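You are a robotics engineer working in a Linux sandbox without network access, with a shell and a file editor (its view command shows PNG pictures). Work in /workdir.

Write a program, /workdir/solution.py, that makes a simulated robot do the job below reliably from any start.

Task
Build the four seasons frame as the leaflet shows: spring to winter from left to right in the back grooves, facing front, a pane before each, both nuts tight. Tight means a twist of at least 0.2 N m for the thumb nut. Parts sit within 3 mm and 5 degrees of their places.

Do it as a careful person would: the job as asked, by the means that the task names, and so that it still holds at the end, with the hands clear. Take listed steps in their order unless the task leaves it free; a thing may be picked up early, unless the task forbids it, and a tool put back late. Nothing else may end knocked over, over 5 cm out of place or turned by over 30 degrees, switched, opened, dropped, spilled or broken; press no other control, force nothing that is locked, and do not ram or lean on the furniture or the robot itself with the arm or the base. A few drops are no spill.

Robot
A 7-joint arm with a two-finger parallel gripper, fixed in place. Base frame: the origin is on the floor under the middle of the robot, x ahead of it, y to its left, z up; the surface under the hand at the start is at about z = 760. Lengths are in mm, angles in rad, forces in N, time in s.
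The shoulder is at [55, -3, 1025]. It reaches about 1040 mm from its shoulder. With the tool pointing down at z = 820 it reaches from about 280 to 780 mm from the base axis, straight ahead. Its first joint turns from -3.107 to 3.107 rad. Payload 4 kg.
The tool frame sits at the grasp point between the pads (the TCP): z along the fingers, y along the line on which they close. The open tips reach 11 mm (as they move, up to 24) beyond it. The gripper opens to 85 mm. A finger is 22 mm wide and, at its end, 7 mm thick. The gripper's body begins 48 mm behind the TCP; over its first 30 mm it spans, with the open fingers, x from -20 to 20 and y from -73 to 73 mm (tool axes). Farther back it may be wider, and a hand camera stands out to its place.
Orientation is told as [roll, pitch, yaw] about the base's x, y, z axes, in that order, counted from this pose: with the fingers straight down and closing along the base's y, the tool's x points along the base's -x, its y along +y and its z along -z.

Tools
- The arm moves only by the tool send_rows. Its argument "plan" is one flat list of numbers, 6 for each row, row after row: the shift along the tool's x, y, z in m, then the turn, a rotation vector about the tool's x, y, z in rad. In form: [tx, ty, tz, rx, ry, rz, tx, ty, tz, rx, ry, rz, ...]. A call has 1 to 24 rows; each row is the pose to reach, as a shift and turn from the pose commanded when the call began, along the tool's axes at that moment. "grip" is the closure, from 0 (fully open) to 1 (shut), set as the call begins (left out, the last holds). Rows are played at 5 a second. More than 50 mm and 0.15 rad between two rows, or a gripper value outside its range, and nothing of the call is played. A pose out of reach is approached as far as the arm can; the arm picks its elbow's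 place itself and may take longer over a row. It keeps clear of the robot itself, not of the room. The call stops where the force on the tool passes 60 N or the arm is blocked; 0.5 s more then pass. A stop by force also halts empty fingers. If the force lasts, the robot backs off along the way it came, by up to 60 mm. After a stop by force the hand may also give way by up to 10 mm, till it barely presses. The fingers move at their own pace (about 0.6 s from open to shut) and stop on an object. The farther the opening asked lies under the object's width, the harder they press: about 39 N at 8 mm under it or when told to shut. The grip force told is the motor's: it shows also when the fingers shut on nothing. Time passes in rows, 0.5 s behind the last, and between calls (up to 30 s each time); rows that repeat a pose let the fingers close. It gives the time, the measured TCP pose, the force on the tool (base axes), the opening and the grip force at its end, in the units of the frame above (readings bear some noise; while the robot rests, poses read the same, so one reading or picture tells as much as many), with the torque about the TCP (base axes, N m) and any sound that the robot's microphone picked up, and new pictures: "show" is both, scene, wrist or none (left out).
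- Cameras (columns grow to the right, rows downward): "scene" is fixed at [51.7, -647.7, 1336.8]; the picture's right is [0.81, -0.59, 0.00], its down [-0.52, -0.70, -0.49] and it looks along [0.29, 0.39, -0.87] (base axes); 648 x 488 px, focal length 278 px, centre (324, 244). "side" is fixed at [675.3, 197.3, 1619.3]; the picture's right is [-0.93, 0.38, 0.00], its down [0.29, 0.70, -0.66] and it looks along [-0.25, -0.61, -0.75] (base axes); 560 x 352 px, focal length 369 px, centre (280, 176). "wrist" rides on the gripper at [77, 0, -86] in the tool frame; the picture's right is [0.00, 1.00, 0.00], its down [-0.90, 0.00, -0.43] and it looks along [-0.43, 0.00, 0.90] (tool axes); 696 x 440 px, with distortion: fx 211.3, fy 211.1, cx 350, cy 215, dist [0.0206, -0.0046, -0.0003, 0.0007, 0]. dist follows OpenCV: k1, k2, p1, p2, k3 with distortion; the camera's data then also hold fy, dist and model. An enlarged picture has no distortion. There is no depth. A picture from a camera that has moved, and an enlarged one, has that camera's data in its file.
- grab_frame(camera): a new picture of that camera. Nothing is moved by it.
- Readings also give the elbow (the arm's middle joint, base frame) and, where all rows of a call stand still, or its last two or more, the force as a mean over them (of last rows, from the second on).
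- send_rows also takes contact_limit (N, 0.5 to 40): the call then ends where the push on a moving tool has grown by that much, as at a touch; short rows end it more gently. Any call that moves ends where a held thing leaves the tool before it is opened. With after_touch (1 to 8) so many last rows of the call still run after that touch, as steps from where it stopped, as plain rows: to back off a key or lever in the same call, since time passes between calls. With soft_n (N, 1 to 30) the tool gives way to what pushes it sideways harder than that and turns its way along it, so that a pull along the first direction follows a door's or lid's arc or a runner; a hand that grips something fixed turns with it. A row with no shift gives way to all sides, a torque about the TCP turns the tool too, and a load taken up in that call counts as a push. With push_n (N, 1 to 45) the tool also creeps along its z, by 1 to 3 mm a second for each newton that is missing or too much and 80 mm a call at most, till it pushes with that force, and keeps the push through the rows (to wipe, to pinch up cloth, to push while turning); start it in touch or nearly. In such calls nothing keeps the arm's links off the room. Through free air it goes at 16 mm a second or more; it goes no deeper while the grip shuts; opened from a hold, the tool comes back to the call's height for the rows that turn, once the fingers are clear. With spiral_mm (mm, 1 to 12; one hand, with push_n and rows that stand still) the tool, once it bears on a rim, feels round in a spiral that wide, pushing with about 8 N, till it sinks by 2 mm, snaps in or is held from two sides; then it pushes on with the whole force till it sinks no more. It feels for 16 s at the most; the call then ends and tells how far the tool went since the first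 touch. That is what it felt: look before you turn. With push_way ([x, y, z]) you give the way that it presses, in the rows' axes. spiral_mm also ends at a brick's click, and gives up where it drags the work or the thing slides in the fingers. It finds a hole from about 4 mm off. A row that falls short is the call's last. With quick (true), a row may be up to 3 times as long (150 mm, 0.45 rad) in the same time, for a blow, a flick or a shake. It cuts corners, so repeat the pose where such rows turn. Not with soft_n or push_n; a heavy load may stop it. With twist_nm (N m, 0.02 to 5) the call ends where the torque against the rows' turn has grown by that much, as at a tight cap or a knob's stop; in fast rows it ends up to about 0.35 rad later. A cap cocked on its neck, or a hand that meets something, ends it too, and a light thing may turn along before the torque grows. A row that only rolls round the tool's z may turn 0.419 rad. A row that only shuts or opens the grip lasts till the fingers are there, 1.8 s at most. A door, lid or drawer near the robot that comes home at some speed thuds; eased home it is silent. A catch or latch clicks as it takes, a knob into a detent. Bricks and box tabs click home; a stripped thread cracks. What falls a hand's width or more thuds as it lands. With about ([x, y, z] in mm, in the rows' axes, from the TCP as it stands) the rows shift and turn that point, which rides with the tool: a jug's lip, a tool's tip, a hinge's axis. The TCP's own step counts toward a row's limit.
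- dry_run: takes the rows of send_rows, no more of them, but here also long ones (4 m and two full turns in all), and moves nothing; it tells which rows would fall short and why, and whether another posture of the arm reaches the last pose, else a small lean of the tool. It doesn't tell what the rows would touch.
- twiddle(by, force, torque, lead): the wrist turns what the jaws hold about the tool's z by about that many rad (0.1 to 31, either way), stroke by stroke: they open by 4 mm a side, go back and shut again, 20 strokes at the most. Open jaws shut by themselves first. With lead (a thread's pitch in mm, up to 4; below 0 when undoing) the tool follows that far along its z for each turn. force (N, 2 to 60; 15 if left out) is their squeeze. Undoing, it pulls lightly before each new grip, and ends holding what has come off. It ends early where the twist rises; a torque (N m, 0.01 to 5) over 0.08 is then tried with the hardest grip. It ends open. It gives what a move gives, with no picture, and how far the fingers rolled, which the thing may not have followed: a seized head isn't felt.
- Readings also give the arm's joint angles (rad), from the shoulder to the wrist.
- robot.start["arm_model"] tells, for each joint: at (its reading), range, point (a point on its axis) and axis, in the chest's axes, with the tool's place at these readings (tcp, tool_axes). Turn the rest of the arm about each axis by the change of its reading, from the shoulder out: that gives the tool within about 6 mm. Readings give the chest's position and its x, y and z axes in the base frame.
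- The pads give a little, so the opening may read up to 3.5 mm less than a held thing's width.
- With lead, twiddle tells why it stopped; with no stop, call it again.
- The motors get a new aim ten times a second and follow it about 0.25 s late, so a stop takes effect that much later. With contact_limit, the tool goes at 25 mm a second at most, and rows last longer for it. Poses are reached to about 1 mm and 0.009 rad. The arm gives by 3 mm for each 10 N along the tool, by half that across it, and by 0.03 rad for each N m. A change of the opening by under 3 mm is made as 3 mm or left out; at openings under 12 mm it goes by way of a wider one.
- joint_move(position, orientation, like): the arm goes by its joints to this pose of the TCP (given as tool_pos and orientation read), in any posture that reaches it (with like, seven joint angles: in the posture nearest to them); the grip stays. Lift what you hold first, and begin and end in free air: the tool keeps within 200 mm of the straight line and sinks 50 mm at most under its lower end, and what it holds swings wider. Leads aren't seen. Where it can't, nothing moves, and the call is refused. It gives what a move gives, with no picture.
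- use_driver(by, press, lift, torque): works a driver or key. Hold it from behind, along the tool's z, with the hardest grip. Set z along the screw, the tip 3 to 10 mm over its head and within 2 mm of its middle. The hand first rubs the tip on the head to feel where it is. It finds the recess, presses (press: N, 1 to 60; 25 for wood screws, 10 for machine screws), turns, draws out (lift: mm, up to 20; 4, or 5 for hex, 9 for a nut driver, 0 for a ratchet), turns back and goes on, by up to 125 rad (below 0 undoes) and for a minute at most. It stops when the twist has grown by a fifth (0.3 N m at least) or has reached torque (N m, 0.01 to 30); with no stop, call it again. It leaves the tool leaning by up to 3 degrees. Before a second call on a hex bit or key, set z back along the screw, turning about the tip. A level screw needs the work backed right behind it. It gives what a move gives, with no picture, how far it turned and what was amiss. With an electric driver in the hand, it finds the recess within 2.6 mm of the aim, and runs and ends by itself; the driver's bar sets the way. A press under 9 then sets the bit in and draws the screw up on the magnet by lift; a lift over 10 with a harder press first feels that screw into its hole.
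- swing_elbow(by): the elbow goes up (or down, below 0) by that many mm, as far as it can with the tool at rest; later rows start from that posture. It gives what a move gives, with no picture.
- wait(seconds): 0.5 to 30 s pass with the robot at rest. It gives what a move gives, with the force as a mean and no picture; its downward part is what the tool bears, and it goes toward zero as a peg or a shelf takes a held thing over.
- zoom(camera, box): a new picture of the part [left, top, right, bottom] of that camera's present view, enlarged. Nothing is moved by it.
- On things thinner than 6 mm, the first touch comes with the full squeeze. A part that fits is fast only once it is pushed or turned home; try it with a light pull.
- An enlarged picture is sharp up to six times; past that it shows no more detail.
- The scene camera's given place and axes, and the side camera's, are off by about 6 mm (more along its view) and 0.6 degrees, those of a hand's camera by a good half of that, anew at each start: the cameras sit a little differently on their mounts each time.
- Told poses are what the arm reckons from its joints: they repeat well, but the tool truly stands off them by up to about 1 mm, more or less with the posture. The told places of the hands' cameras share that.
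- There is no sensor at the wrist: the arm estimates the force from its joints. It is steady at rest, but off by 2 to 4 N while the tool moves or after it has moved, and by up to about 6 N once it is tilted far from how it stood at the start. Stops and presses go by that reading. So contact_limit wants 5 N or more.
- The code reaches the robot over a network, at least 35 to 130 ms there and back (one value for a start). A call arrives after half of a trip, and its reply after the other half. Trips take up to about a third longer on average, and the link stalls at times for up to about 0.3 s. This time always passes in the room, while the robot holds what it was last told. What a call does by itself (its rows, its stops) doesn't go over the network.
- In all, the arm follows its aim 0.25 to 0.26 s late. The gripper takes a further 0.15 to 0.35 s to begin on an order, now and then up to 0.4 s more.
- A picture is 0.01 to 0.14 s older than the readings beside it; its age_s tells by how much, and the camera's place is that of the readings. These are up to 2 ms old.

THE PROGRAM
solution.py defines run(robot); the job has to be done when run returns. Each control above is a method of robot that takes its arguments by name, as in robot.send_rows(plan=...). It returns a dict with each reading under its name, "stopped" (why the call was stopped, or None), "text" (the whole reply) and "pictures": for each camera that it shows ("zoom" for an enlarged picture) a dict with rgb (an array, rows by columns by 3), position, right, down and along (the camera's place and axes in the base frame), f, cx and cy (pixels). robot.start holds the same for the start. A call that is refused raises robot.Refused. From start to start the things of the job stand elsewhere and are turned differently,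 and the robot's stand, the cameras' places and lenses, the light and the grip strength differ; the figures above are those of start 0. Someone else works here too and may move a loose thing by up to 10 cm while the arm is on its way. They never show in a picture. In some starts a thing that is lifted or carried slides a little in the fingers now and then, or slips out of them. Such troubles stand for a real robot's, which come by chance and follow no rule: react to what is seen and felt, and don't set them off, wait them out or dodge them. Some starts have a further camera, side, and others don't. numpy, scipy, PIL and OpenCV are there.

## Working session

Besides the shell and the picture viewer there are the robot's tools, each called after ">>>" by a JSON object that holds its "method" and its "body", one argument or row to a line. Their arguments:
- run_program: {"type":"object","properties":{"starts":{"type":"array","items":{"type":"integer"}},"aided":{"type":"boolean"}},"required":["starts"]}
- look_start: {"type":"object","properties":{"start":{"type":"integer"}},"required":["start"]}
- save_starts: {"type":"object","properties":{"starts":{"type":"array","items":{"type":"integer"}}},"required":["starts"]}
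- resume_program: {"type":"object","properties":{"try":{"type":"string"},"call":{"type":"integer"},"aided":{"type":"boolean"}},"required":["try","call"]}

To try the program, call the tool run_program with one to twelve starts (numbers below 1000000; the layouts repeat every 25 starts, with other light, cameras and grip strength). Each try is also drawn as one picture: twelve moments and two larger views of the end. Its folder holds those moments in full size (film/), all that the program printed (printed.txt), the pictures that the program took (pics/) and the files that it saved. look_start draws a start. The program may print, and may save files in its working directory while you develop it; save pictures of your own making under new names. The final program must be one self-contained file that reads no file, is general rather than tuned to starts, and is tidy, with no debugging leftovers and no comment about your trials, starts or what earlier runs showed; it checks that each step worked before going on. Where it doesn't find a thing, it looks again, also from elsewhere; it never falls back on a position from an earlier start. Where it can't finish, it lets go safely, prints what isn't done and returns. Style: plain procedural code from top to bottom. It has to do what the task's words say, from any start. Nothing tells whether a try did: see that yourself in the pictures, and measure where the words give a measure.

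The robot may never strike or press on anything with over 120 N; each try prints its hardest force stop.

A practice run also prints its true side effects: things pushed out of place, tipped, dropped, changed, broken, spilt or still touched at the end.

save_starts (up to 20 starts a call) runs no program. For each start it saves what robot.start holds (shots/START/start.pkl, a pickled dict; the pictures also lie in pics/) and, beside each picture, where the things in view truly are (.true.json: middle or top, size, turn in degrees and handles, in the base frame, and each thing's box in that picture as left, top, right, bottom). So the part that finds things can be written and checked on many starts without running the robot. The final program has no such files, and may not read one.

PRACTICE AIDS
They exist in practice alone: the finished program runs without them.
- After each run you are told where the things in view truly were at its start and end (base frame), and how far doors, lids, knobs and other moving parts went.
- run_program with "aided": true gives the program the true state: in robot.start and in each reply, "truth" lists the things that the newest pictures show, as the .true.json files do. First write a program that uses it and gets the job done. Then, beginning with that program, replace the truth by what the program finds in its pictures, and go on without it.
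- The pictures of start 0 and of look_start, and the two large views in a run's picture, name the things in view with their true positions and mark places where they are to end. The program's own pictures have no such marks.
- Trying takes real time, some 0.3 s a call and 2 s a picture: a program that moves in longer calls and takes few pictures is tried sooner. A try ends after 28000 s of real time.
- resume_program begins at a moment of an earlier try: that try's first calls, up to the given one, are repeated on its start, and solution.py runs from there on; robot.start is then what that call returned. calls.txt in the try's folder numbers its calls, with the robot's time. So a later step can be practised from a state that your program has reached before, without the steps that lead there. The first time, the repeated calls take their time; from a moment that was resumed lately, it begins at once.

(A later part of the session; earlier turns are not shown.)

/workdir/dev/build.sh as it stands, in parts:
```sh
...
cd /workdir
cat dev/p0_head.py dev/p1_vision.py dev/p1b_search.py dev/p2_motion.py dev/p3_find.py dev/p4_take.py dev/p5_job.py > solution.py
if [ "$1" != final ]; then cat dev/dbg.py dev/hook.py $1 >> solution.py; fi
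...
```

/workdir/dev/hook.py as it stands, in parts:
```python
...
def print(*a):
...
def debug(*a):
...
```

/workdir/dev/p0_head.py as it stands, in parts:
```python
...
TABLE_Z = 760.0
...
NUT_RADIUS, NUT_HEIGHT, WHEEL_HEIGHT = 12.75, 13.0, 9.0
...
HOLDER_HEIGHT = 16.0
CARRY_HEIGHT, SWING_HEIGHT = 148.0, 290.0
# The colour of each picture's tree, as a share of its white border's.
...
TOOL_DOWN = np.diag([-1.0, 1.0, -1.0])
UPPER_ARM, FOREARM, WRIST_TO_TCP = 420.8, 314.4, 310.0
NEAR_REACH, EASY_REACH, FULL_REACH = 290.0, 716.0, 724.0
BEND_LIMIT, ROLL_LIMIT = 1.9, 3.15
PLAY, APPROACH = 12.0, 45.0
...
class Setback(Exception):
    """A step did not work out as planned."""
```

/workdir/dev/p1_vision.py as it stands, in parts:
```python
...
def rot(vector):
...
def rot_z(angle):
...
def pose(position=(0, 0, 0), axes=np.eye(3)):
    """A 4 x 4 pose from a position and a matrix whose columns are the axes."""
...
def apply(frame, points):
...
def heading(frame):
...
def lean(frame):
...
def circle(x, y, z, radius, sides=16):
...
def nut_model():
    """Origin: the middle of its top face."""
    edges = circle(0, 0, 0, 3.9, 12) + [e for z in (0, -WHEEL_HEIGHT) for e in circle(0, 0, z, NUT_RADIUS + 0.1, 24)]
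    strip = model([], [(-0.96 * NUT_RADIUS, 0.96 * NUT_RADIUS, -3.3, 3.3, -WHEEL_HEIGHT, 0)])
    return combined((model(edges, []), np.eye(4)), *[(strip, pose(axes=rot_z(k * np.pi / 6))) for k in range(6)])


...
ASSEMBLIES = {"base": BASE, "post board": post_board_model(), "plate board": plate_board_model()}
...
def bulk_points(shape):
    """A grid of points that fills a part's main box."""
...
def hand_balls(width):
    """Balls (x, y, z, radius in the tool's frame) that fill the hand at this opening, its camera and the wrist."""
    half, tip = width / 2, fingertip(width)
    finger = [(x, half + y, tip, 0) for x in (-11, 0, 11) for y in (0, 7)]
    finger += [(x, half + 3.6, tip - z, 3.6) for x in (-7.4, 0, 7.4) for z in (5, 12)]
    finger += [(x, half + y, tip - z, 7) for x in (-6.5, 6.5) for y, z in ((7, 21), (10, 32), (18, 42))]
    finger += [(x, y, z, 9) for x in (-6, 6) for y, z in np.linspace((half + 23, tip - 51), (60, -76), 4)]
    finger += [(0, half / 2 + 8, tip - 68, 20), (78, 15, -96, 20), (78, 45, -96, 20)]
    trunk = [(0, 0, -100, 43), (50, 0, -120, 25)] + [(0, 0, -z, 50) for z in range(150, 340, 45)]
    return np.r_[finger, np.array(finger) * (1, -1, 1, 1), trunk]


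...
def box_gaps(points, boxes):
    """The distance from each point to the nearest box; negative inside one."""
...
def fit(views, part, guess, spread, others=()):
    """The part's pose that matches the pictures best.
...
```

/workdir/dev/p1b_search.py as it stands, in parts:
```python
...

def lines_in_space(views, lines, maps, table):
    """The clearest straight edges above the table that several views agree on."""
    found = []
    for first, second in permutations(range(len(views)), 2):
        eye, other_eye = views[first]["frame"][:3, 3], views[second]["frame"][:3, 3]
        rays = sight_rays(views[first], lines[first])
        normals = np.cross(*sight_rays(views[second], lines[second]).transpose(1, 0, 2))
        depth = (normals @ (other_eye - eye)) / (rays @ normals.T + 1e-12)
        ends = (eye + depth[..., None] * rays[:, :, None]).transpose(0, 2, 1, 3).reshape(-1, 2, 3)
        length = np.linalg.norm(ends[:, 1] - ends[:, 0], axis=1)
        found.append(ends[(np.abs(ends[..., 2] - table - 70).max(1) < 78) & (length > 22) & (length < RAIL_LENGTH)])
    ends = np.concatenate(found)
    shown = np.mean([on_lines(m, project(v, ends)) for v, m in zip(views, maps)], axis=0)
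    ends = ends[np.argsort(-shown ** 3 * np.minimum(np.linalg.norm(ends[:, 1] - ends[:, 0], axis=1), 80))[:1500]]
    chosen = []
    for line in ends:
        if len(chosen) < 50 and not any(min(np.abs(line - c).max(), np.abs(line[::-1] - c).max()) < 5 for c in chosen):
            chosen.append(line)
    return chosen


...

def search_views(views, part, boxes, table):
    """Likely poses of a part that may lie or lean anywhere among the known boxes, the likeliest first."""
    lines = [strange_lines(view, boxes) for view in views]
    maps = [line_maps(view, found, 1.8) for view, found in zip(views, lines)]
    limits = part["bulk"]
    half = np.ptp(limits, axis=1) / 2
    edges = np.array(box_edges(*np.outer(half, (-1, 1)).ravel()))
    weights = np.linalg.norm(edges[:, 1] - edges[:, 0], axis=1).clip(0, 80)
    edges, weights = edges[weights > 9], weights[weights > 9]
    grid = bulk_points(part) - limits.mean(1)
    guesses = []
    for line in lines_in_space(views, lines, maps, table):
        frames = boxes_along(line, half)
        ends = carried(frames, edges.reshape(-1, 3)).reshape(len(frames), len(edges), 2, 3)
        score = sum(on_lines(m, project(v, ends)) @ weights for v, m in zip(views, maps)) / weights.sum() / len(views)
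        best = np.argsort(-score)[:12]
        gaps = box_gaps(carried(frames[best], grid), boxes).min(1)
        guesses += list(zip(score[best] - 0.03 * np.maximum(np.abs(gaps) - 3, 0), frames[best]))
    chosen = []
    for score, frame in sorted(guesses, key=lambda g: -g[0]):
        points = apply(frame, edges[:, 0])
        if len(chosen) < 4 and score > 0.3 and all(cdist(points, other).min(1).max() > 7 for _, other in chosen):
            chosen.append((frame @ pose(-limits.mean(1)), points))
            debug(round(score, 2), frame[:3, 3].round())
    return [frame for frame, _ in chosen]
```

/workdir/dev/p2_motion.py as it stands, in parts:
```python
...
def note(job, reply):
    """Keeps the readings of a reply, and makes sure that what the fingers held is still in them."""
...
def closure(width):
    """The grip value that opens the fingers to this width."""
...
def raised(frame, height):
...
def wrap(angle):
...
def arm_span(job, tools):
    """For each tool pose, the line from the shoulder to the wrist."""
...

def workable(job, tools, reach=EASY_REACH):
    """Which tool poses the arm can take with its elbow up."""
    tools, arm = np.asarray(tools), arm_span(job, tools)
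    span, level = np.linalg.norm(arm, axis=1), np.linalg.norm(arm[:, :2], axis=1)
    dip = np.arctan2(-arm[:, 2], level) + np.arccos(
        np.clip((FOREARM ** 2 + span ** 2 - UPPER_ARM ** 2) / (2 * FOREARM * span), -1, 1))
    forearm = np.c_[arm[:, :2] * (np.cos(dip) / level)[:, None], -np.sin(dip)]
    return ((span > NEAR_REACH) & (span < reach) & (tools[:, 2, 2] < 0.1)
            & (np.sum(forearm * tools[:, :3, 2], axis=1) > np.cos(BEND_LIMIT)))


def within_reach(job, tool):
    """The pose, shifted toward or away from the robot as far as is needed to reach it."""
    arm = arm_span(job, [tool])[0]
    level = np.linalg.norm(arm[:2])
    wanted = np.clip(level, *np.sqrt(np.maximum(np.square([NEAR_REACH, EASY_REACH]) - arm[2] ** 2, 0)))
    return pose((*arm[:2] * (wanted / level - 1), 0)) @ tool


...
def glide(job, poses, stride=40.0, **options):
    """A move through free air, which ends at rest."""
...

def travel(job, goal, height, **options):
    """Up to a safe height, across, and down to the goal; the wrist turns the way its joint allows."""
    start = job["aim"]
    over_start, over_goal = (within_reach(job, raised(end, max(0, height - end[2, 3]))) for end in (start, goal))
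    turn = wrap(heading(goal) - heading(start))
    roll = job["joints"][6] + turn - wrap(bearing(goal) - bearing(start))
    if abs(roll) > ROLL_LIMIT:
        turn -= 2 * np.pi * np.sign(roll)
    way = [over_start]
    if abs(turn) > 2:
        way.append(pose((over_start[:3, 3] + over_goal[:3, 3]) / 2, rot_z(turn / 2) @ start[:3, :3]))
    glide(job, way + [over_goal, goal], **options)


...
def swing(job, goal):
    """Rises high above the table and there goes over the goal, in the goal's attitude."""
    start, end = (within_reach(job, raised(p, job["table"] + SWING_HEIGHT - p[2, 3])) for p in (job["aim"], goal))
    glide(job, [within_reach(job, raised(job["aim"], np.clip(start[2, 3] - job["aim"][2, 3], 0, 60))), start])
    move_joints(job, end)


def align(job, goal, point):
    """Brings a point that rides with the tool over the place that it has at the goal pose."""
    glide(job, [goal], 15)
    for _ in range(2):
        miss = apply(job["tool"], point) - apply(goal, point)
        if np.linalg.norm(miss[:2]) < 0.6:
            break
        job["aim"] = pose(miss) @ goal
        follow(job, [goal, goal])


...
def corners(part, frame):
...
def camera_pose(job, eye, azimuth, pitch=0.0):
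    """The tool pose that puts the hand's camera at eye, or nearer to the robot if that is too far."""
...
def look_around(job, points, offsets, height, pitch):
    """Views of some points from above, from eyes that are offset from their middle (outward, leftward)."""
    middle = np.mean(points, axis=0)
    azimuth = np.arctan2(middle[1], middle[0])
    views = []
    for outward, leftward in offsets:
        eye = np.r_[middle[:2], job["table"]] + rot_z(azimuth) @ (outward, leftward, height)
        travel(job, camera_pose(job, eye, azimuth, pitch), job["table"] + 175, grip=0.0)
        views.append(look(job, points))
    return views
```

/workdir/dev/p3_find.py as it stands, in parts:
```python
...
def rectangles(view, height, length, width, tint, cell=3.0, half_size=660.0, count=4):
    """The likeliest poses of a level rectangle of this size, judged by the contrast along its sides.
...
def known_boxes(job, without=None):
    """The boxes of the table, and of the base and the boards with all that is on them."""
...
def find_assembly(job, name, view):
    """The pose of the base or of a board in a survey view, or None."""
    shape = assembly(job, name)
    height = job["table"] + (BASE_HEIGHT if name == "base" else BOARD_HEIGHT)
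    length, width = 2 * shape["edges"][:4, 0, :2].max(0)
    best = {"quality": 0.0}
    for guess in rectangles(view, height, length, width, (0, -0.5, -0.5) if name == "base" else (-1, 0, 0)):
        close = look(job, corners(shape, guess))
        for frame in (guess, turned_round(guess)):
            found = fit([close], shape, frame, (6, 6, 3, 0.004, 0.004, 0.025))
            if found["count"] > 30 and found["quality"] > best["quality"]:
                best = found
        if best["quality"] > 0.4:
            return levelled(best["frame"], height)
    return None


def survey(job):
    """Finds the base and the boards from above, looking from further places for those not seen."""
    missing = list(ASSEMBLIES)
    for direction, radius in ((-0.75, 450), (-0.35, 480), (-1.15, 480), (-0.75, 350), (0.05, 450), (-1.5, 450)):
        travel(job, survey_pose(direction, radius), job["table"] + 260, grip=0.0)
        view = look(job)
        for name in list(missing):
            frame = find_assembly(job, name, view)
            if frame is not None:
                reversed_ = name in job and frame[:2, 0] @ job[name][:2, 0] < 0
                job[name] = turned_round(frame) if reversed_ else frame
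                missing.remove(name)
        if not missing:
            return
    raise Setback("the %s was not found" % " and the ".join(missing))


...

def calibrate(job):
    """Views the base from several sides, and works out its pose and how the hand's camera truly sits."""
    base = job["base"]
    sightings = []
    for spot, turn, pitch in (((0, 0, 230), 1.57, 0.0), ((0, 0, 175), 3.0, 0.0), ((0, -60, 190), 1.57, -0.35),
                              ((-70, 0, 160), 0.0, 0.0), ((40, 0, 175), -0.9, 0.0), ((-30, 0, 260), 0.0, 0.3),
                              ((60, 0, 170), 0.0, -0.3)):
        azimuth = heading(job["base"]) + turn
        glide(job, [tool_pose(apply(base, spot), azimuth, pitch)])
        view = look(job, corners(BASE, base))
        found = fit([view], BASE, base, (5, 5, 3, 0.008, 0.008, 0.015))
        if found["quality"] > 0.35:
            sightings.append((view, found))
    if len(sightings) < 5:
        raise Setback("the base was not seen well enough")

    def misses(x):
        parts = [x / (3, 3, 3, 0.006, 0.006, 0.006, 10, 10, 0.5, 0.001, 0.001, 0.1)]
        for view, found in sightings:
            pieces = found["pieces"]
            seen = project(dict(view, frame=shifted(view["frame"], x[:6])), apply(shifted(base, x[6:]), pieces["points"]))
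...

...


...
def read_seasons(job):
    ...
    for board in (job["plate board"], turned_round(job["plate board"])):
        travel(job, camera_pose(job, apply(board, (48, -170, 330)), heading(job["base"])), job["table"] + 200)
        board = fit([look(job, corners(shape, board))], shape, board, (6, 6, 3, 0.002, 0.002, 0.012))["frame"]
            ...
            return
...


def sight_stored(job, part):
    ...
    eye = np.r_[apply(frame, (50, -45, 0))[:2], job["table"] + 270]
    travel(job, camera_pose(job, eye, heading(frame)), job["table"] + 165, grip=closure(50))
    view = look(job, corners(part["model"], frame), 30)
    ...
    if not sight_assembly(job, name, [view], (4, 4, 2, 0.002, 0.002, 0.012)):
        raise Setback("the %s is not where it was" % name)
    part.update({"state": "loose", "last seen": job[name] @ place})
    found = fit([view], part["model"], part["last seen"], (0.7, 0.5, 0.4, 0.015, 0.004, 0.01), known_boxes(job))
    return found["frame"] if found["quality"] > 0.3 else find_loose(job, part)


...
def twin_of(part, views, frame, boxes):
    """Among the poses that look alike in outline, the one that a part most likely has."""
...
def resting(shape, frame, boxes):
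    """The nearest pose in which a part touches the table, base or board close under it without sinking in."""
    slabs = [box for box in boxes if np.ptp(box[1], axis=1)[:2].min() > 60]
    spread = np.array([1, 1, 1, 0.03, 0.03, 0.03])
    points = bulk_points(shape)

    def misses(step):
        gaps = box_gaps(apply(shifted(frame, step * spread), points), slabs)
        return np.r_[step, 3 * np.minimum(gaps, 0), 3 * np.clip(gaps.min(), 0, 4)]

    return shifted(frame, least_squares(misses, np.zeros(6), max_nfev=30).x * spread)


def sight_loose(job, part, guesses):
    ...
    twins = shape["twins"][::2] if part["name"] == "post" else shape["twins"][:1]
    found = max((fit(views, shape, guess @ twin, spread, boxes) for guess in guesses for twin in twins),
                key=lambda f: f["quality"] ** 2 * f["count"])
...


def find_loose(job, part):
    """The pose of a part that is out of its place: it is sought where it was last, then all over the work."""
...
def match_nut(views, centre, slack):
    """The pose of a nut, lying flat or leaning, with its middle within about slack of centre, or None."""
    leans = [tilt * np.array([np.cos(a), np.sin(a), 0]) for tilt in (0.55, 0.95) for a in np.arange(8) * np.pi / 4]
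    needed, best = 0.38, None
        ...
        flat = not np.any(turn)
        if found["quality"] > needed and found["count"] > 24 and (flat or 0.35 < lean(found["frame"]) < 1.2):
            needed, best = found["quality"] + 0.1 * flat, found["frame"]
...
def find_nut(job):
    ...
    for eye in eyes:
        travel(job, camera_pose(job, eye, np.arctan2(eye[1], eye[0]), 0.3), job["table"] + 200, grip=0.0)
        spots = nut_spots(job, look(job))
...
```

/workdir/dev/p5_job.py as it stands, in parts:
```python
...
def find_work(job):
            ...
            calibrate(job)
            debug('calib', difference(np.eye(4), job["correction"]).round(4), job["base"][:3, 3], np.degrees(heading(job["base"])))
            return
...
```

```bash
cd /workdir
grep -n "checkpoint\|Setback\|# found\|seated\|! \|likeness\|regrasp" runs/021_start220/log.txt | sed -n 14,32p | cut -c1-150; echo; grep -B22 -m1 "Setback: a pane did not go into its" runs/021_start111/log.txt | grep -v "^  \[\|sight_ass" | cut -c1-130 | tail -13; echo; grep -A12 -m1 "Setback: a nut slipped" runs/021_start105/log.txt >/dev/null; grep -B14 -m1 "nut was not found" runs/021_start105/log.txt | cut -c1-170
```

```text
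85:== checkpoint call 127 t 189.7 bbbsssssssssss
101:  fit044 looks_seated q=0.79 n=32 [ 530.9 -310.5  779.7] yaw -135.0 lean 0.1 d [ 0.3  0.1 -0.3 -0.   0.1  0. ]
102:  # seated [ 0.31   0.101 -0.291 -0.     0.002  0.   ] ('summer picture', array([0.6, 0.6, 0. ]), -135.0, 0) 0.9039933
103:== checkpoint call 155 t 231.5 bbbbssssssssss
107:! drop 4 picture 0.4 [164]
108:Setback: a picture slipped out of the fingers [166]
116:== checkpoint call 175 t 261.6 bbbblsssssssss
125:  # likeness [0.   0.9  0.13 0.22]
126:  # found picture ('winter picture', array([0.9, 0.3, 0.7]), -135.0, 0)
138:  fit059 looks_seated q=0.78 n=32 [ 441.6 -399.9  779.3] yaw -134.9 lean 0.2 d [ 0.5  0.3 -0.7 -0.1  0.2  0. ]
139:  # seated [ 0.454  0.281 -0.651 -0.002  0.003  0.   ] ('winter picture', array([0.2, 0.6, 0. ]), -135.0, 0) 0.63057035
140:== checkpoint call 211 t 320.9 bbbbbsssssssss
154:  fit064 looks_seated q=0.79 n=41 [ 576.5 -265.5  780.5] yaw -135.0 lean 0.4 d [-0.1  0.5  0.5  0.4  0.  -0.1]
155:  # seated [-0.078  0.482  0.55   0.008  0.001 -0.002] ('spring picture', array([-0. , -0.3,  0. ]), -135.0, 0) 0.88712096
156:== checkpoint call 236 t 359.1 bbbbbbssssssss
162:Setback: a picture slipped out of the fingers [245]
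170:== checkpoint call 254 t 386.8 bbbbbblsssssss
179:  # likeness [0.44 0.13 0.   0.  ]
180:  # found picture ('autumn picture', array([-0.6, -0.1, -0. ]), -135.0, 0)

  # truth ('clear pane', array([-3.5, -0. , -0.2]), -135.0, 3)
  aligned t=944 [-26.7  -0.3   3.1   0.1  -8.1  -0. ] F [1.3, 1.7, 0.3] w 2.8
  dipped t=945 [-28.1  -0.5  -1.2  -0.   -7.7   0. ] F [1.4, 0.0, 2.7] w 2.8
  slid t=946 [-29.7   0.   -1.1  -0.2  -8.1  -0. ] F [-1.2, -1.7, 2.3] w 2.8
  upright t=948 [-29.5   0.7  -1.8   0.    0.5   0.2] F [1.9, 0.5, 6.2] w 2.8
  # touch -0.04
  fit112 measure_held q=0.64 n=98 [20.1  0.2 84.4] yaw 0.3 lean 164.1 d [ 1.3  0.   0.  -0.  -0.8 -0.1]
  # truth ('clear pane', array([-3.8,  0.1,  0.3]), -135.0, 3)
  aligned t=960 [27.  -0.1  3.2 -0.2  8.  -0.3] F [2.2, 0.1, 0.9] w 2.8
  dipped t=961 [27.2 -0.3 -4.  -0.3  8.  -0.3] F [1.6, 0.3, 0.7] w 2.8
  slid t=963 [31.4 -0.5 -4.1 -0.2  8.  -0.3] F [1.7, 0.9, -0.2] w 2.8
  upright t=964 [28.5  0.3 -2.2  0.   0.2 -0.1] F [0.0, -0.1, 4.6] w 2.8
Setback: a pane did not go into its grooves [595]

  fit136 match_nut 1.1s False q=0.00 n=49 [ 285.3 -511.6  789. ] yaw -0.0 lean 0.0 d [ 0. -0.  0. -0. -0. -0.]
  # spots [([301.0, -558.0], 0.74), ([259.0, -507.0], 0.49), ([523.0, -255.0], 0.45), ([408.0, -484.0], 0.22), ([61.0, -952.0], 0.21), ([349.0, -472.0], 0.16)]
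  fit137 match_nut 0.7s False q=0.05 n=49 [ 301.2 -557.9  773. ] yaw 0.0 lean 0.0 d [ 0. -0. -0.  0. -0.  0.]
  fit138 match_nut 0.8s False q=0.03 n=50 [ 407.7 -484.4  773. ] yaw 0.0 lean 0.0 d [ 0. -0. -0. -0. -0.  0.]
  fit139 match_nut 1.3s False q=0.05 n=49 [  61.2 -952.4  773. ] yaw 0.0 lean 0.0 d [-0.  0. -0.  0.  0.  0.]
  # spots [([244.0, -644.0], 0.37), ([439.0, -231.0], 0.26), ([508.0, -372.0], 0.24), ([244.0, -419.0], 0.24)]
  fit140 match_nut 0.9s False q=0.03 n=49 [ 439.2 -231.5  773. ] yaw -0.0 lean 0.0 d [ 0. -0. -0.  0. -0. -0.]
  fit141 match_nut 0.8s False q=0.01 n=49 [ 244.2 -419.   773. ] yaw 0.0 lean 0.0 d [ 0. -0. -0. -0. -0.  0.]
  # spots [([198.0, -579.0], 0.91), ([297.0, -560.0], 0.74), ([543.0, -338.0], 0.29), ([359.0, -533.0], 0.26), ([456.0, -321.0], 0.21), ([606.0, -776.0], 0.19)]
  fit142 match_nut 0.9s True q=0.55 n=32 [ 297.4 -559.4  772.7] yaw -13.2 lean 51.7 d [ -0.1   0.1  -0.3  36.6 -36.6  -0. ]
  fit143 match_nut 1.9s False q=0.07 n=97 [ 301.1 -555.8  768.7] yaw 0.0 lean 0.0 d [-0.  0.  0.  0.  0.  0.]
  # spots [([302.0, -559.0], 0.75), ([-91.0, -786.0], 0.28), ([416.0, -453.0], 0.21), ([326.0, -516.0], 0.14), ([290.0, -510.0], 0.13)]
  fit144 match_nut 1.1s True q=0.53 n=41 [ 309.7 -551.5  780.8] yaw -13.7 lean 52.7 d [  7.5   7.5   7.8 -37.4  37.1   0.1]
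  fit145 match_nut 1.9s False q=0.05 n=97 [ 306.  -555.1  776.8] yaw -0.0 lean 0.0 d [-0.  0.  0.  0.  0. -0.]
Setback: a thumb nut was not found [542]
```

```bash
cd /workdir && sed -n 181,230p runs/021_start220/log.txt | grep "found\|regrasp\|gripped\|Setback\|likeness\|down\|home\|truth" | cut -c1-150; echo; grep -B62 -m1 "Setback: a pane did not go into its" runs/021_start111/log.txt | grep "found\|gripped\|touch\|measure_held\|truth\|sight_loose\|home" | cut -c1-150 | head -9; python3 - <<'EOF'
import cv2,numpy as np
a=[cv2.imread('/workdir/runs/021_start111/fit112_%d.jpg'%i) for i in (0,1)]+[cv2.imread('/workdir/runs/021_start105/fit%s.jpg'%i) for i in ('142_0','143_0','143_1','144_0')]
cv2.imwrite('/tmp/a.png',cv2.resize(np.vstack([np.hstack(a[:3]),np.hstack(a[3:])]),None,fx=.7,fy=.7,interpolation=cv2.INTER_AREA))
EOF
```

```text
Setback: a picture lies where the hand can't take it [266]
  # likeness [0.03 0.14 0.24 0.01]
  # found picture ('autumn picture', array([-14.7,   8.8, -16.2]), -135.0, 0)
  # regrasp 3 tool z [ 0.5  -0.   -0.87] rest [[0.0, 0.0, 1.0], [-223.4, -83.4, -12.0]] [-0.87 -0.   -0.5 ]
  gripped t=467 [  55.2   -0.3   72.7 -155.8    0.1   89.9] F [-0.5, -0.7, -1.3] w 2.8
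  fit091 set_down q=0.32 n=98 [56.7  0.4 73.1] yaw 0.7 lean 120.5 d [ 0.5 -0.4 -1.5  0.   0.5 -0.4]
  # truth ('spring picture', array([-15.4,   0.7,  44. ]), -165.0, 90)
  home t=490 [ -0.3  -0.  -18.7   0.    0.2  -0.1] F [4.2, -1.8, 0.8] w 2.8

  home t=846 [-0.3  0.  25.9  0.1 -0.   0.1] F [0.6, 2.0, 1.2] w 2.8
  gripped t=860 [  0.4   0.5  86.5 179.9  -0.   -0. ] F [1.4, 1.3, 0.7] w 2.8
  # touch 0.41
  fit101 measure_held q=0.54 n=85 [ 0.1  0.3 86.1] yaw 0.2 lean 179.9 d [-0.3 -0.3  0.  -0.1  0.1 -0.2]
  # truth ('clear pane', array([ 0.2,  0.6, -0.3]), -135.0, 0)
  home t=883 [ 0.  -1.  25.8 -0.3 -0.1  0.1] F [1.5, 1.5, 1.2] w 2.8
  gripped t=896 [  14.    -0.3   86.  -178.9   -0.    19.3] F [1.4, -0.1, 1.0] w 2.8
  # touch 0.48
  fit106 measure_held q=0.62 n=96 [16.3  0.2 84.9] yaw 0.1 lean 166.1 d [ 2.5 -0.2  0.1 -0.1 -1.6 -0.1]
```

View /tmp/a.png

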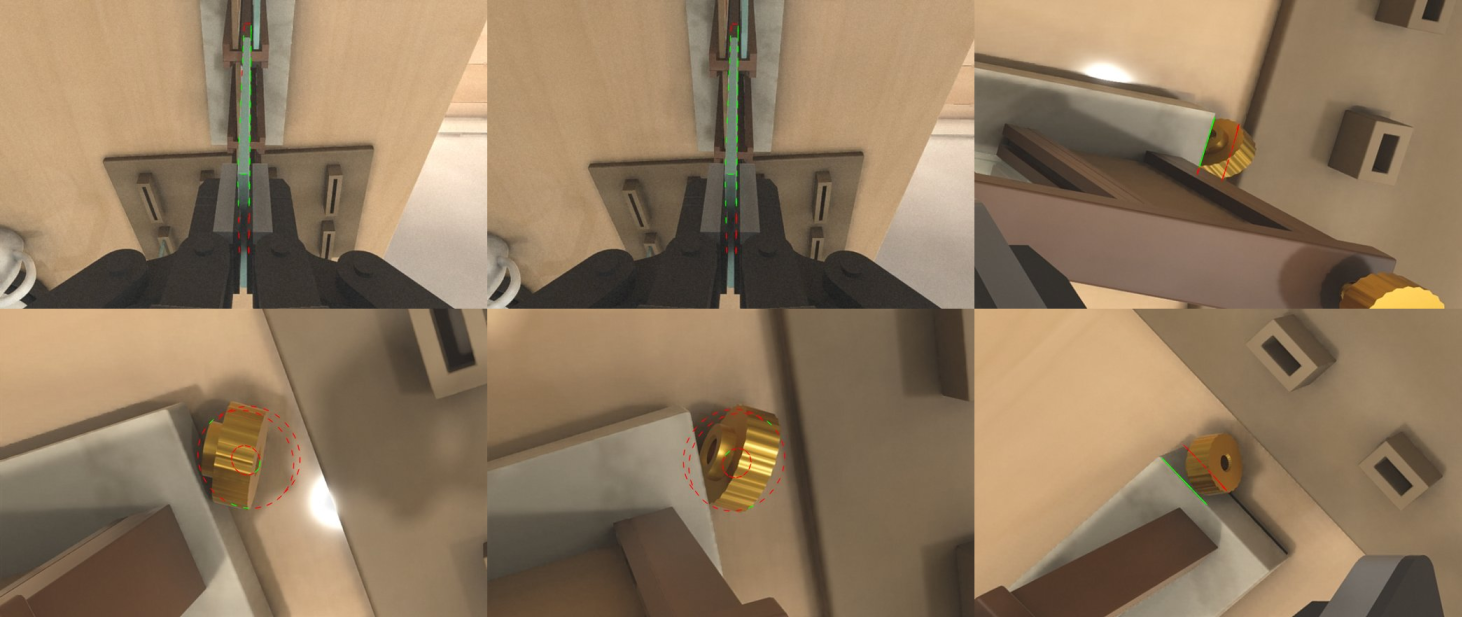

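```bash
cd /workdir
python3 - <<'EOF'
import re,glob,numpy as np
R=[]
for f in sorted(glob.glob('runs/01[6-9]*/log.txt')+glob.glob('runs/021*/log.txt')):
    L=open(f).read().split('\n'); first=True
    for i,l in enumerate(L):
        if l.startswith('  gripped'): first=True
        if l.startswith('  # touch') and 'measure_held' in L[i+1] and 'array' in L[i+2]:
            d=np.array(L[i+1].split(' d [')[1].strip(']').split(),float); t=np.array(re.search(r'array\(\[(.*?)\]',L[i+2])[1].split(','),float)
            if first: R.append((f[5:17],'post' in L[i+2],float(l.split()[2]),d[0],d[4],t[0]))
            first=False
A=np.array([r[1:] for r in R],float)
for post in (0,1):
  for slid in (0,1):
    m=(A[:,0]==post)&((np.abs(A[:,1])>1.3)==slid); print('post',post,'slid',slid,m.sum(),'fit dx sd %.2f ry sd %.2f | resid sd %.2f | prior err sd %.2f max %.1f'%(A[m,2].std(),A[m,3].std(),A[m,4].std(),(A[m,2]+A[m,4]).std(),np.abs(A[m,2]+A[m,4]).max()))
print([ (r[0][3:],int(r[1]),*r[2:]) for r in R if abs(r[2])>1.3 or abs(r[5])>1.5 or abs(r[3])>1.5][:40])
EOF
```

```text
post 0 slid 0 148 fit dx sd 0.54 ry sd 0.26 | resid sd 0.67 | prior err sd 0.62 max 1.5
post 0 slid 1 14 fit dx sd 0.54 ry sd 0.16 | resid sd 0.64 | prior err sd 0.99 max 1.9
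post 1 slid 0 73 fit dx sd 1.85 ry sd 0.29 | resid sd 0.51 | prior err sd 1.93 max 9.5
post 1 slid 1 20 fit dx sd 2.44 ry sd 0.37 | resid sd 0.43 | prior err sd 2.53 max 8.5
[('_start103', 1, -8.62, np.float64(-0.5), np.float64(0.5), np.float64(0.8)), ('_start103', 1, 1.43, np.float64(-0.6), np.float64(0.3), np.float64(0.6)), ('_start103', 0, -5.88, np.float64(0.1), np.float64(0.0), np.float64(1.1)), ('_start104', 1, -2.52, np.float64(0.1), np.float64(0.2), np.float64(-0.8)), ('_start104', 0, -3.57, np.float64(-0.7), np.float64(-0.0), np.float64(-1.2)), ('_start104', 0, -5.76, np.float64(0.2), np.float64(-0.1), np.float64(-0.9)), ('_start104', 0, 1.38, np.float64(-0.3), np.float64(-0.1), np.float64(-1.0)), ('_start105', 1, -3.0, np.float64(7.3), np.float64(0.5), np.float64(0.3)), ('_start105', 1, -2.5, np.float64(-0.8), np.float64(0.2), np.float64(0.2)), ('_start107', 0, 1.49, np.float64(-0.1), np.float64(0.4), np.float64(-0.5)), ('_start110', 1, -12.15, np.float64(-0.5), np.float64(0.2), np.float64(-0.2)), ('_start111', 1, 1.74, np.float64(-0.1), np.float64(0.2), np.float64(-0.1)), ('_start105', 1, -2.79, np.float64(8.1), np.float64(0.3), np.float64(0.4)), ('_start105', 0, -5.42, np.float64(-0.2), np.float64(0.0), np.float64(0.4)), ('_start114', 0, -4.64, np.float64(1.0), np.float64(-0.2), np.float64(0.3)), ('_start203', 1, 1.65, np.float64(0.2), np.float64(0.2), np.float64(-0.4)), ('_start203', 1, 1.92, np.float64(0.4), np.float64(0.2), np.float64(-0.3)), ('_start203', 0, 1.31, np.float64(0.0), np.float64(0.2), np.float64(-0.1)), ('_start207', 1, 1.6, np.float64(-0.3), np.float64(0.5), np.float64(0.4)), ('_start215', 1, 1.35, np.float64(-0.3), np.float64(0.4), np.float64(0.3)), ('_start216', 1, 1.29, np.float64(9.1), np.float64(0.2), np.float64(-0.3)), ('_start220', 1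, 1.38, np.float64(-0.1), np.float64(0.3), np.float64(-0.4)), ('_start220', 1, 1.51, np.float64(0.2), np.float64(0.1), np.float64(0.2)), ('_start220', 0, 1.31, np.float64(0.1), np.float64(0.1), np.float64(0.4)), ('_start105', 1, 0.17, np.float64(8.9), np.float64(0.3), np.float64(-0.0)), ('_start105', 0, -5.82, np.float64(1.5), np.float64(-0.3), np.float64(0.1)), ('_start105', 0, 0.54, np.float64(1.7), np.float64(-0.9), np.float64(-0.7)), ('_start105', 1, -0.05, np.float64(8.9), np.float64(0.4), np.float64(0.6)), ('_start105', 1, -1.93, np.float64(0.1), np.float64(0.3), np.float64(0.3)), ('_start105', 0, 0.53, np.float64(2.3), np.float64(-1.0), np.float64(-1.3)), ('_start109', 1, -2.99, np.float64(0.2), np.float64(0.1), np.float64(0.1)), ('_start110', 1, -3.3, np.float64(-1.0), np.float64(0.9), np.float64(-0.4)), ('_start110', 0, -4.13, np.float64(0.3), np.float64(0.0), np.float64(0.7)), ('_start110', 0, 0.2, np.float64(-1.6), np.float64(-0.0), np.float64(0.1)), ('_start111', 0, 0.48, np.float64(2.5), np.float64(-1.6), np.float64(-1.8)), ('_start204', 0, -4.09, np.float64(-0.0), np.float64(-0.0), np.float64(0.1)), ('_start218', 1, 1.64, np.float64(-0.2), np.float64(0.4), np.float64(-0.0)), ('_start220', 1, -2.41, np.float64(0.8), np.float64(-0.2), np.float64(-0.6)), ('_start220', 0, -6.46, np.float64(0.8), np.float64(0.0), np.float64(0.2)), ('_start220', 0, 0.64, np.float64(3.0), np.float64(-0.3), np.float64(-2.5))]
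```

```bash
cd /workdir && rm -rf dev_bak3 && cp -r dev dev_bak3 && python3 - <<'EOF'
import re
def edit(p,f):
    s=open(p).read(); t=f(s); open(p,'w').write(t)
def sub(s,a,b):
    assert a in s, a[:60]
    return s.replace(a,b)
def cut(s,a,b,new):
    i=s.index(a); j=s.index(b,i); return s[:i]+new+s[j:]

def head(s):
    s=sub(s,'CARRY_HEIGHT, SWING_HEIGHT = 148.0, 290.0','CARRY_Z = TABLE_Z + 150')
    s=sub(s,'BEND_LIMIT, ROLL_LIMIT = 1.9, 3.15','WRIST_LIMITS = np.array([(-2.2, 0.4, -2.95), (2.2, 1.9, 2.95)])')
    return s
edit('dev/p0_head.py',head)

def motion(s):
    s=cut(s,'def workable','def within_reach','''def postures(job, tools):
    """For each tool pose, the joint angles that reach it with the elbow straight up."""
    arm = arm_span(job, tools)
    span, azimuth = np.linalg.norm(arm, axis=1), np.arctan2(arm[:, 1], arm[:, 0])
    elbow = np.arccos(np.clip((span ** 2 - UPPER_ARM ** 2 - FOREARM ** 2) / (2 * UPPER_ARM * FOREARM), -1, 1))
    shoulder = np.arccos(arm[:, 2] / span) - np.arctan2(FOREARM * np.sin(elbow), UPPER_ARM + FOREARM * np.cos(elbow))
    forearm = Rotation.from_euler("ZY", np.c_[azimuth, shoulder + elbow]).as_matrix()
    wrist = forearm.transpose(0, 2, 1) @ np.asarray(tools)[:, :3, :3]
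    return np.c_[azimuth, shoulder, 0 * span, elbow, -np.arctan2(wrist[:, 1, 2], wrist[:, 0, 2]),
                 np.arccos(np.clip(wrist[:, 2, 2], -1, 1)), np.arctan2(wrist[:, 2, 1], wrist[:, 2, 0])]


def posture_pose(job, angles):
    """The tool pose that such joint angles give."""
    upper_arm = pose(job["shoulder"], rot_z(angles[0]) @ rot((0, angles[1], 0))) @ pose((0, 0, UPPER_ARM))
    forearm = upper_arm @ pose(axes=rot((0, angles[3], 0))) @ pose((0, 0, FOREARM))
    wrist = rot_z(-angles[4]) @ rot((0, angles[5], 0)) @ rot_z(np.pi - angles[6])
    return forearm @ pose(axes=wrist) @ pose((0, 0, WRIST_TO_TCP))


def workable(job, tools, reach=EASY_REACH):
    """Which tool poses the arm can take with ease."""
    span, wrist = np.linalg.norm(arm_span(job, tools), axis=1), postures(job, tools)[:, 4:]
    return (span > NEAR_REACH) & (span < reach) & np.all((wrist > WRIST_LIMITS[0]) & (wrist < WRIST_LIMITS[1]), axis=1)


''')
    s=cut(s,'def travel','def align','''def clear_above(job, tool):
    """The pose, raised until the hand and what it holds are above all things of the kit."""
    balls = hand_balls(job["width"])
    lowest = np.min(apply(tool, balls[:, :3])[:, 2] - balls[:, 3])
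    if job["held"] is not None:
        lowest = min(lowest, corners(job["part"]["model"], tool @ job["held"])[:, 2].min())
    return within_reach(job, raised(tool, max(0, CARRY_Z - lowest)))


def untwist(job):
    """Brings an arm whose joints have wandered back to its usual posture, high above the table."""
    tool = within_reach(job, raised(clear_above(job, job["aim"]), 60))
    glide(job, [clear_above(job, job["aim"]), tool])
    angles = Rotation.from_matrix(tool[:3, :3] @ TOOL_DOWN).as_euler("xyz")
    try:
        note(job, job["robot"].joint_move(position=tool[:3, 3].tolist(), orientation=angles.tolist(),
                                          like=postures(job, [tool])[0].tolist()))
    except job["robot"].Refused as refusal:
        print("The arm keeps its posture:", refusal)


def travel(job, goal, **options):
    """Up to a safe height, across on the way that the arm's joints take, and down to the goal."""
    if abs(job["joints"][2]) > 0.9:
        debug('untwist', job["joints"])
        untwist(job)
    start, end = clear_above(job, job["aim"]), clear_above(job, goal)
    first, last = postures(job, [start, end])
    first[6] = job["joints"][6] + wrap(first[6] - job["joints"][6])
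    between = np.linspace(first, last, 2 + int(np.abs(last - first).max() / 0.5))[1:-1]
    glide(job, [start] + [clear_above(job, posture_pose(job, angles)) for angles in between] + [end, goal], **options)


''')
    s=sub(s,'travel(job, camera_pose(job, eye, azimuth, pitch), job["table"] + 175, grip=0.0)','travel(job, camera_pose(job, eye, azimuth, pitch), grip=0.0)')
    return s
edit('dev/p2_motion.py',motion)

def find(s):
    s=sub(s,', job["table"] + 260, grip=0.0)',', grip=0.0)')
    s=sub(s,'heading(job["base"])), job["table"] + 200)','heading(job["base"])))')
    s=sub(s,', job["table"] + 165, grip=closure(50))',', grip=closure(50))')
    s=sub(s,', job["table"] + 200, grip=0.0)',', grip=0.0)')
    s=sub(s,'''def survey(job):
    """Finds the base and the boards from above, looking from further places for those not seen."""
    missing = list(ASSEMBLIES)
''','''def survey(job):
    """Finds the base and the boards that are missing, from above and if need be from several places."""
    missing = job["missing"]
''')
    s=sub(s,'''    for guess in rectangles(view, height, length, width, (0, -0.5, -0.5) if name == "base" else (-1, 0, 0)):
''','''    guesses = rectangles(view, height, length, width, (0, -0.5, -0.5) if name == "base" else (-1, 0, 0))
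    for guess in ([job[name]] if name in job else []) + guesses:
''')
    s=sub(s,'''        if best["quality"] > 0.4:''','''        if best["quality"] > (0.33 if name in job else 0.4):''')
    s=sub(s,'''        raise Setback("the %s is not where it was" % name)
''','''        raise gone(job, name)
''')
    s=sub(s,'def calibrate(job):','''def gone(job, name):
    """Notes that the base or a board has to be sought anew, and gives the setback to raise."""
    job["missing"] = [name]
    return Setback("the %s is not where it was" % name)


def calibrate(job):''')
    s=sub(s,'''    spread = np.array([1, 1, 1, 0.03, 0.03, 0.03])
    points = bulk_points(shape)
''','''    spread = np.array([1, 1, 1, 0.03, 0.03, 0.03])
    points, middle = bulk_points(shape), pose(shape["bulk"].mean(1))
    up = frame[2, :3]
    slant = np.cross(np.round(up), up)
    if np.linalg.norm(slant) < 0.05 and np.abs(up).max() > 0.99:
        frame = frame @ middle @ pose(axes=rot(slant)) @ inv(middle)
''')
    s=cut(s,'    found = max((fit(views, shape, guess @ twin','def find_loose','''    inside = 0.3 * (bulk_points(shape) - shape["bulk"].mean(1)) + shape["bulk"].mean(1)
    fits = [fit(views, shape, guess @ twin, spread, boxes) for guess in guesses for twin in twins]
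    fits = [f for f in fits if np.mean(box_gaps(apply(f["frame"], inside), boxes[1:]) < 0) < 0.3]
    if not fits:
        return None
    found = fit(views, shape, max(fits, key=lambda f: f["quality"] ** 2 * f["count"])["frame"], spread / 3, boxes)
    if found["quality"] < 0.33 or found["count"] < 40:
        return None
    return resting(shape, twin_of(part, views, found["frame"], boxes), boxes)


''')
    s=sub(s,'for tilt in (0.55, 0.95) for a','for tilt in (0.55, 0.95, 1.45) for a')
    s=sub(s,'0.35 < lean(found["frame"]) < 1.2','0.35 < lean(found["frame"]) < 1.8')
    return s
edit('dev/p3_find.py',find)

def vision(s):
    s=sub(s,'''    edges = circle(0, 0, 0, 3.9, 12) + [e for z in (0, -WHEEL_HEIGHT) for e in circle(0, 0, z, NUT_RADIUS + 0.1, 24)]
''','''    edges = (circle(0, 0, 0, 3.9, 12) + circle(0, 0, -NUT_HEIGHT, 7, 12)
             + [e for z in (0, -WHEEL_HEIGHT) for e in circle(0, 0, z, NUT_RADIUS + 0.1, 24)])
''')
    s=sub(s,'[(0, 0, -z, 50) for z in range(150, 340, 45)]','[(0, 0, -z, 54) for z in range(155, 340, 45)]')
    return s
edit('dev/p1_vision.py',vision)
for f in ('p2_motion','p3_find','p4_take','p5_job'):
    edit('dev/%s.py'%f,lambda s:s.replace('job["table"]','TABLE_Z'))
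edit('dev/p1b_search.py',lambda s:s.replace('maps, table)','maps)').replace('boxes, table)','boxes)').replace('- table - 70','- TABLE_Z - 70'))
edit('dev/p3_find.py',lambda s:sub(s,'known_boxes(job), TABLE_Z)','known_boxes(job))'))
EOF
```

```text
(no output)
```

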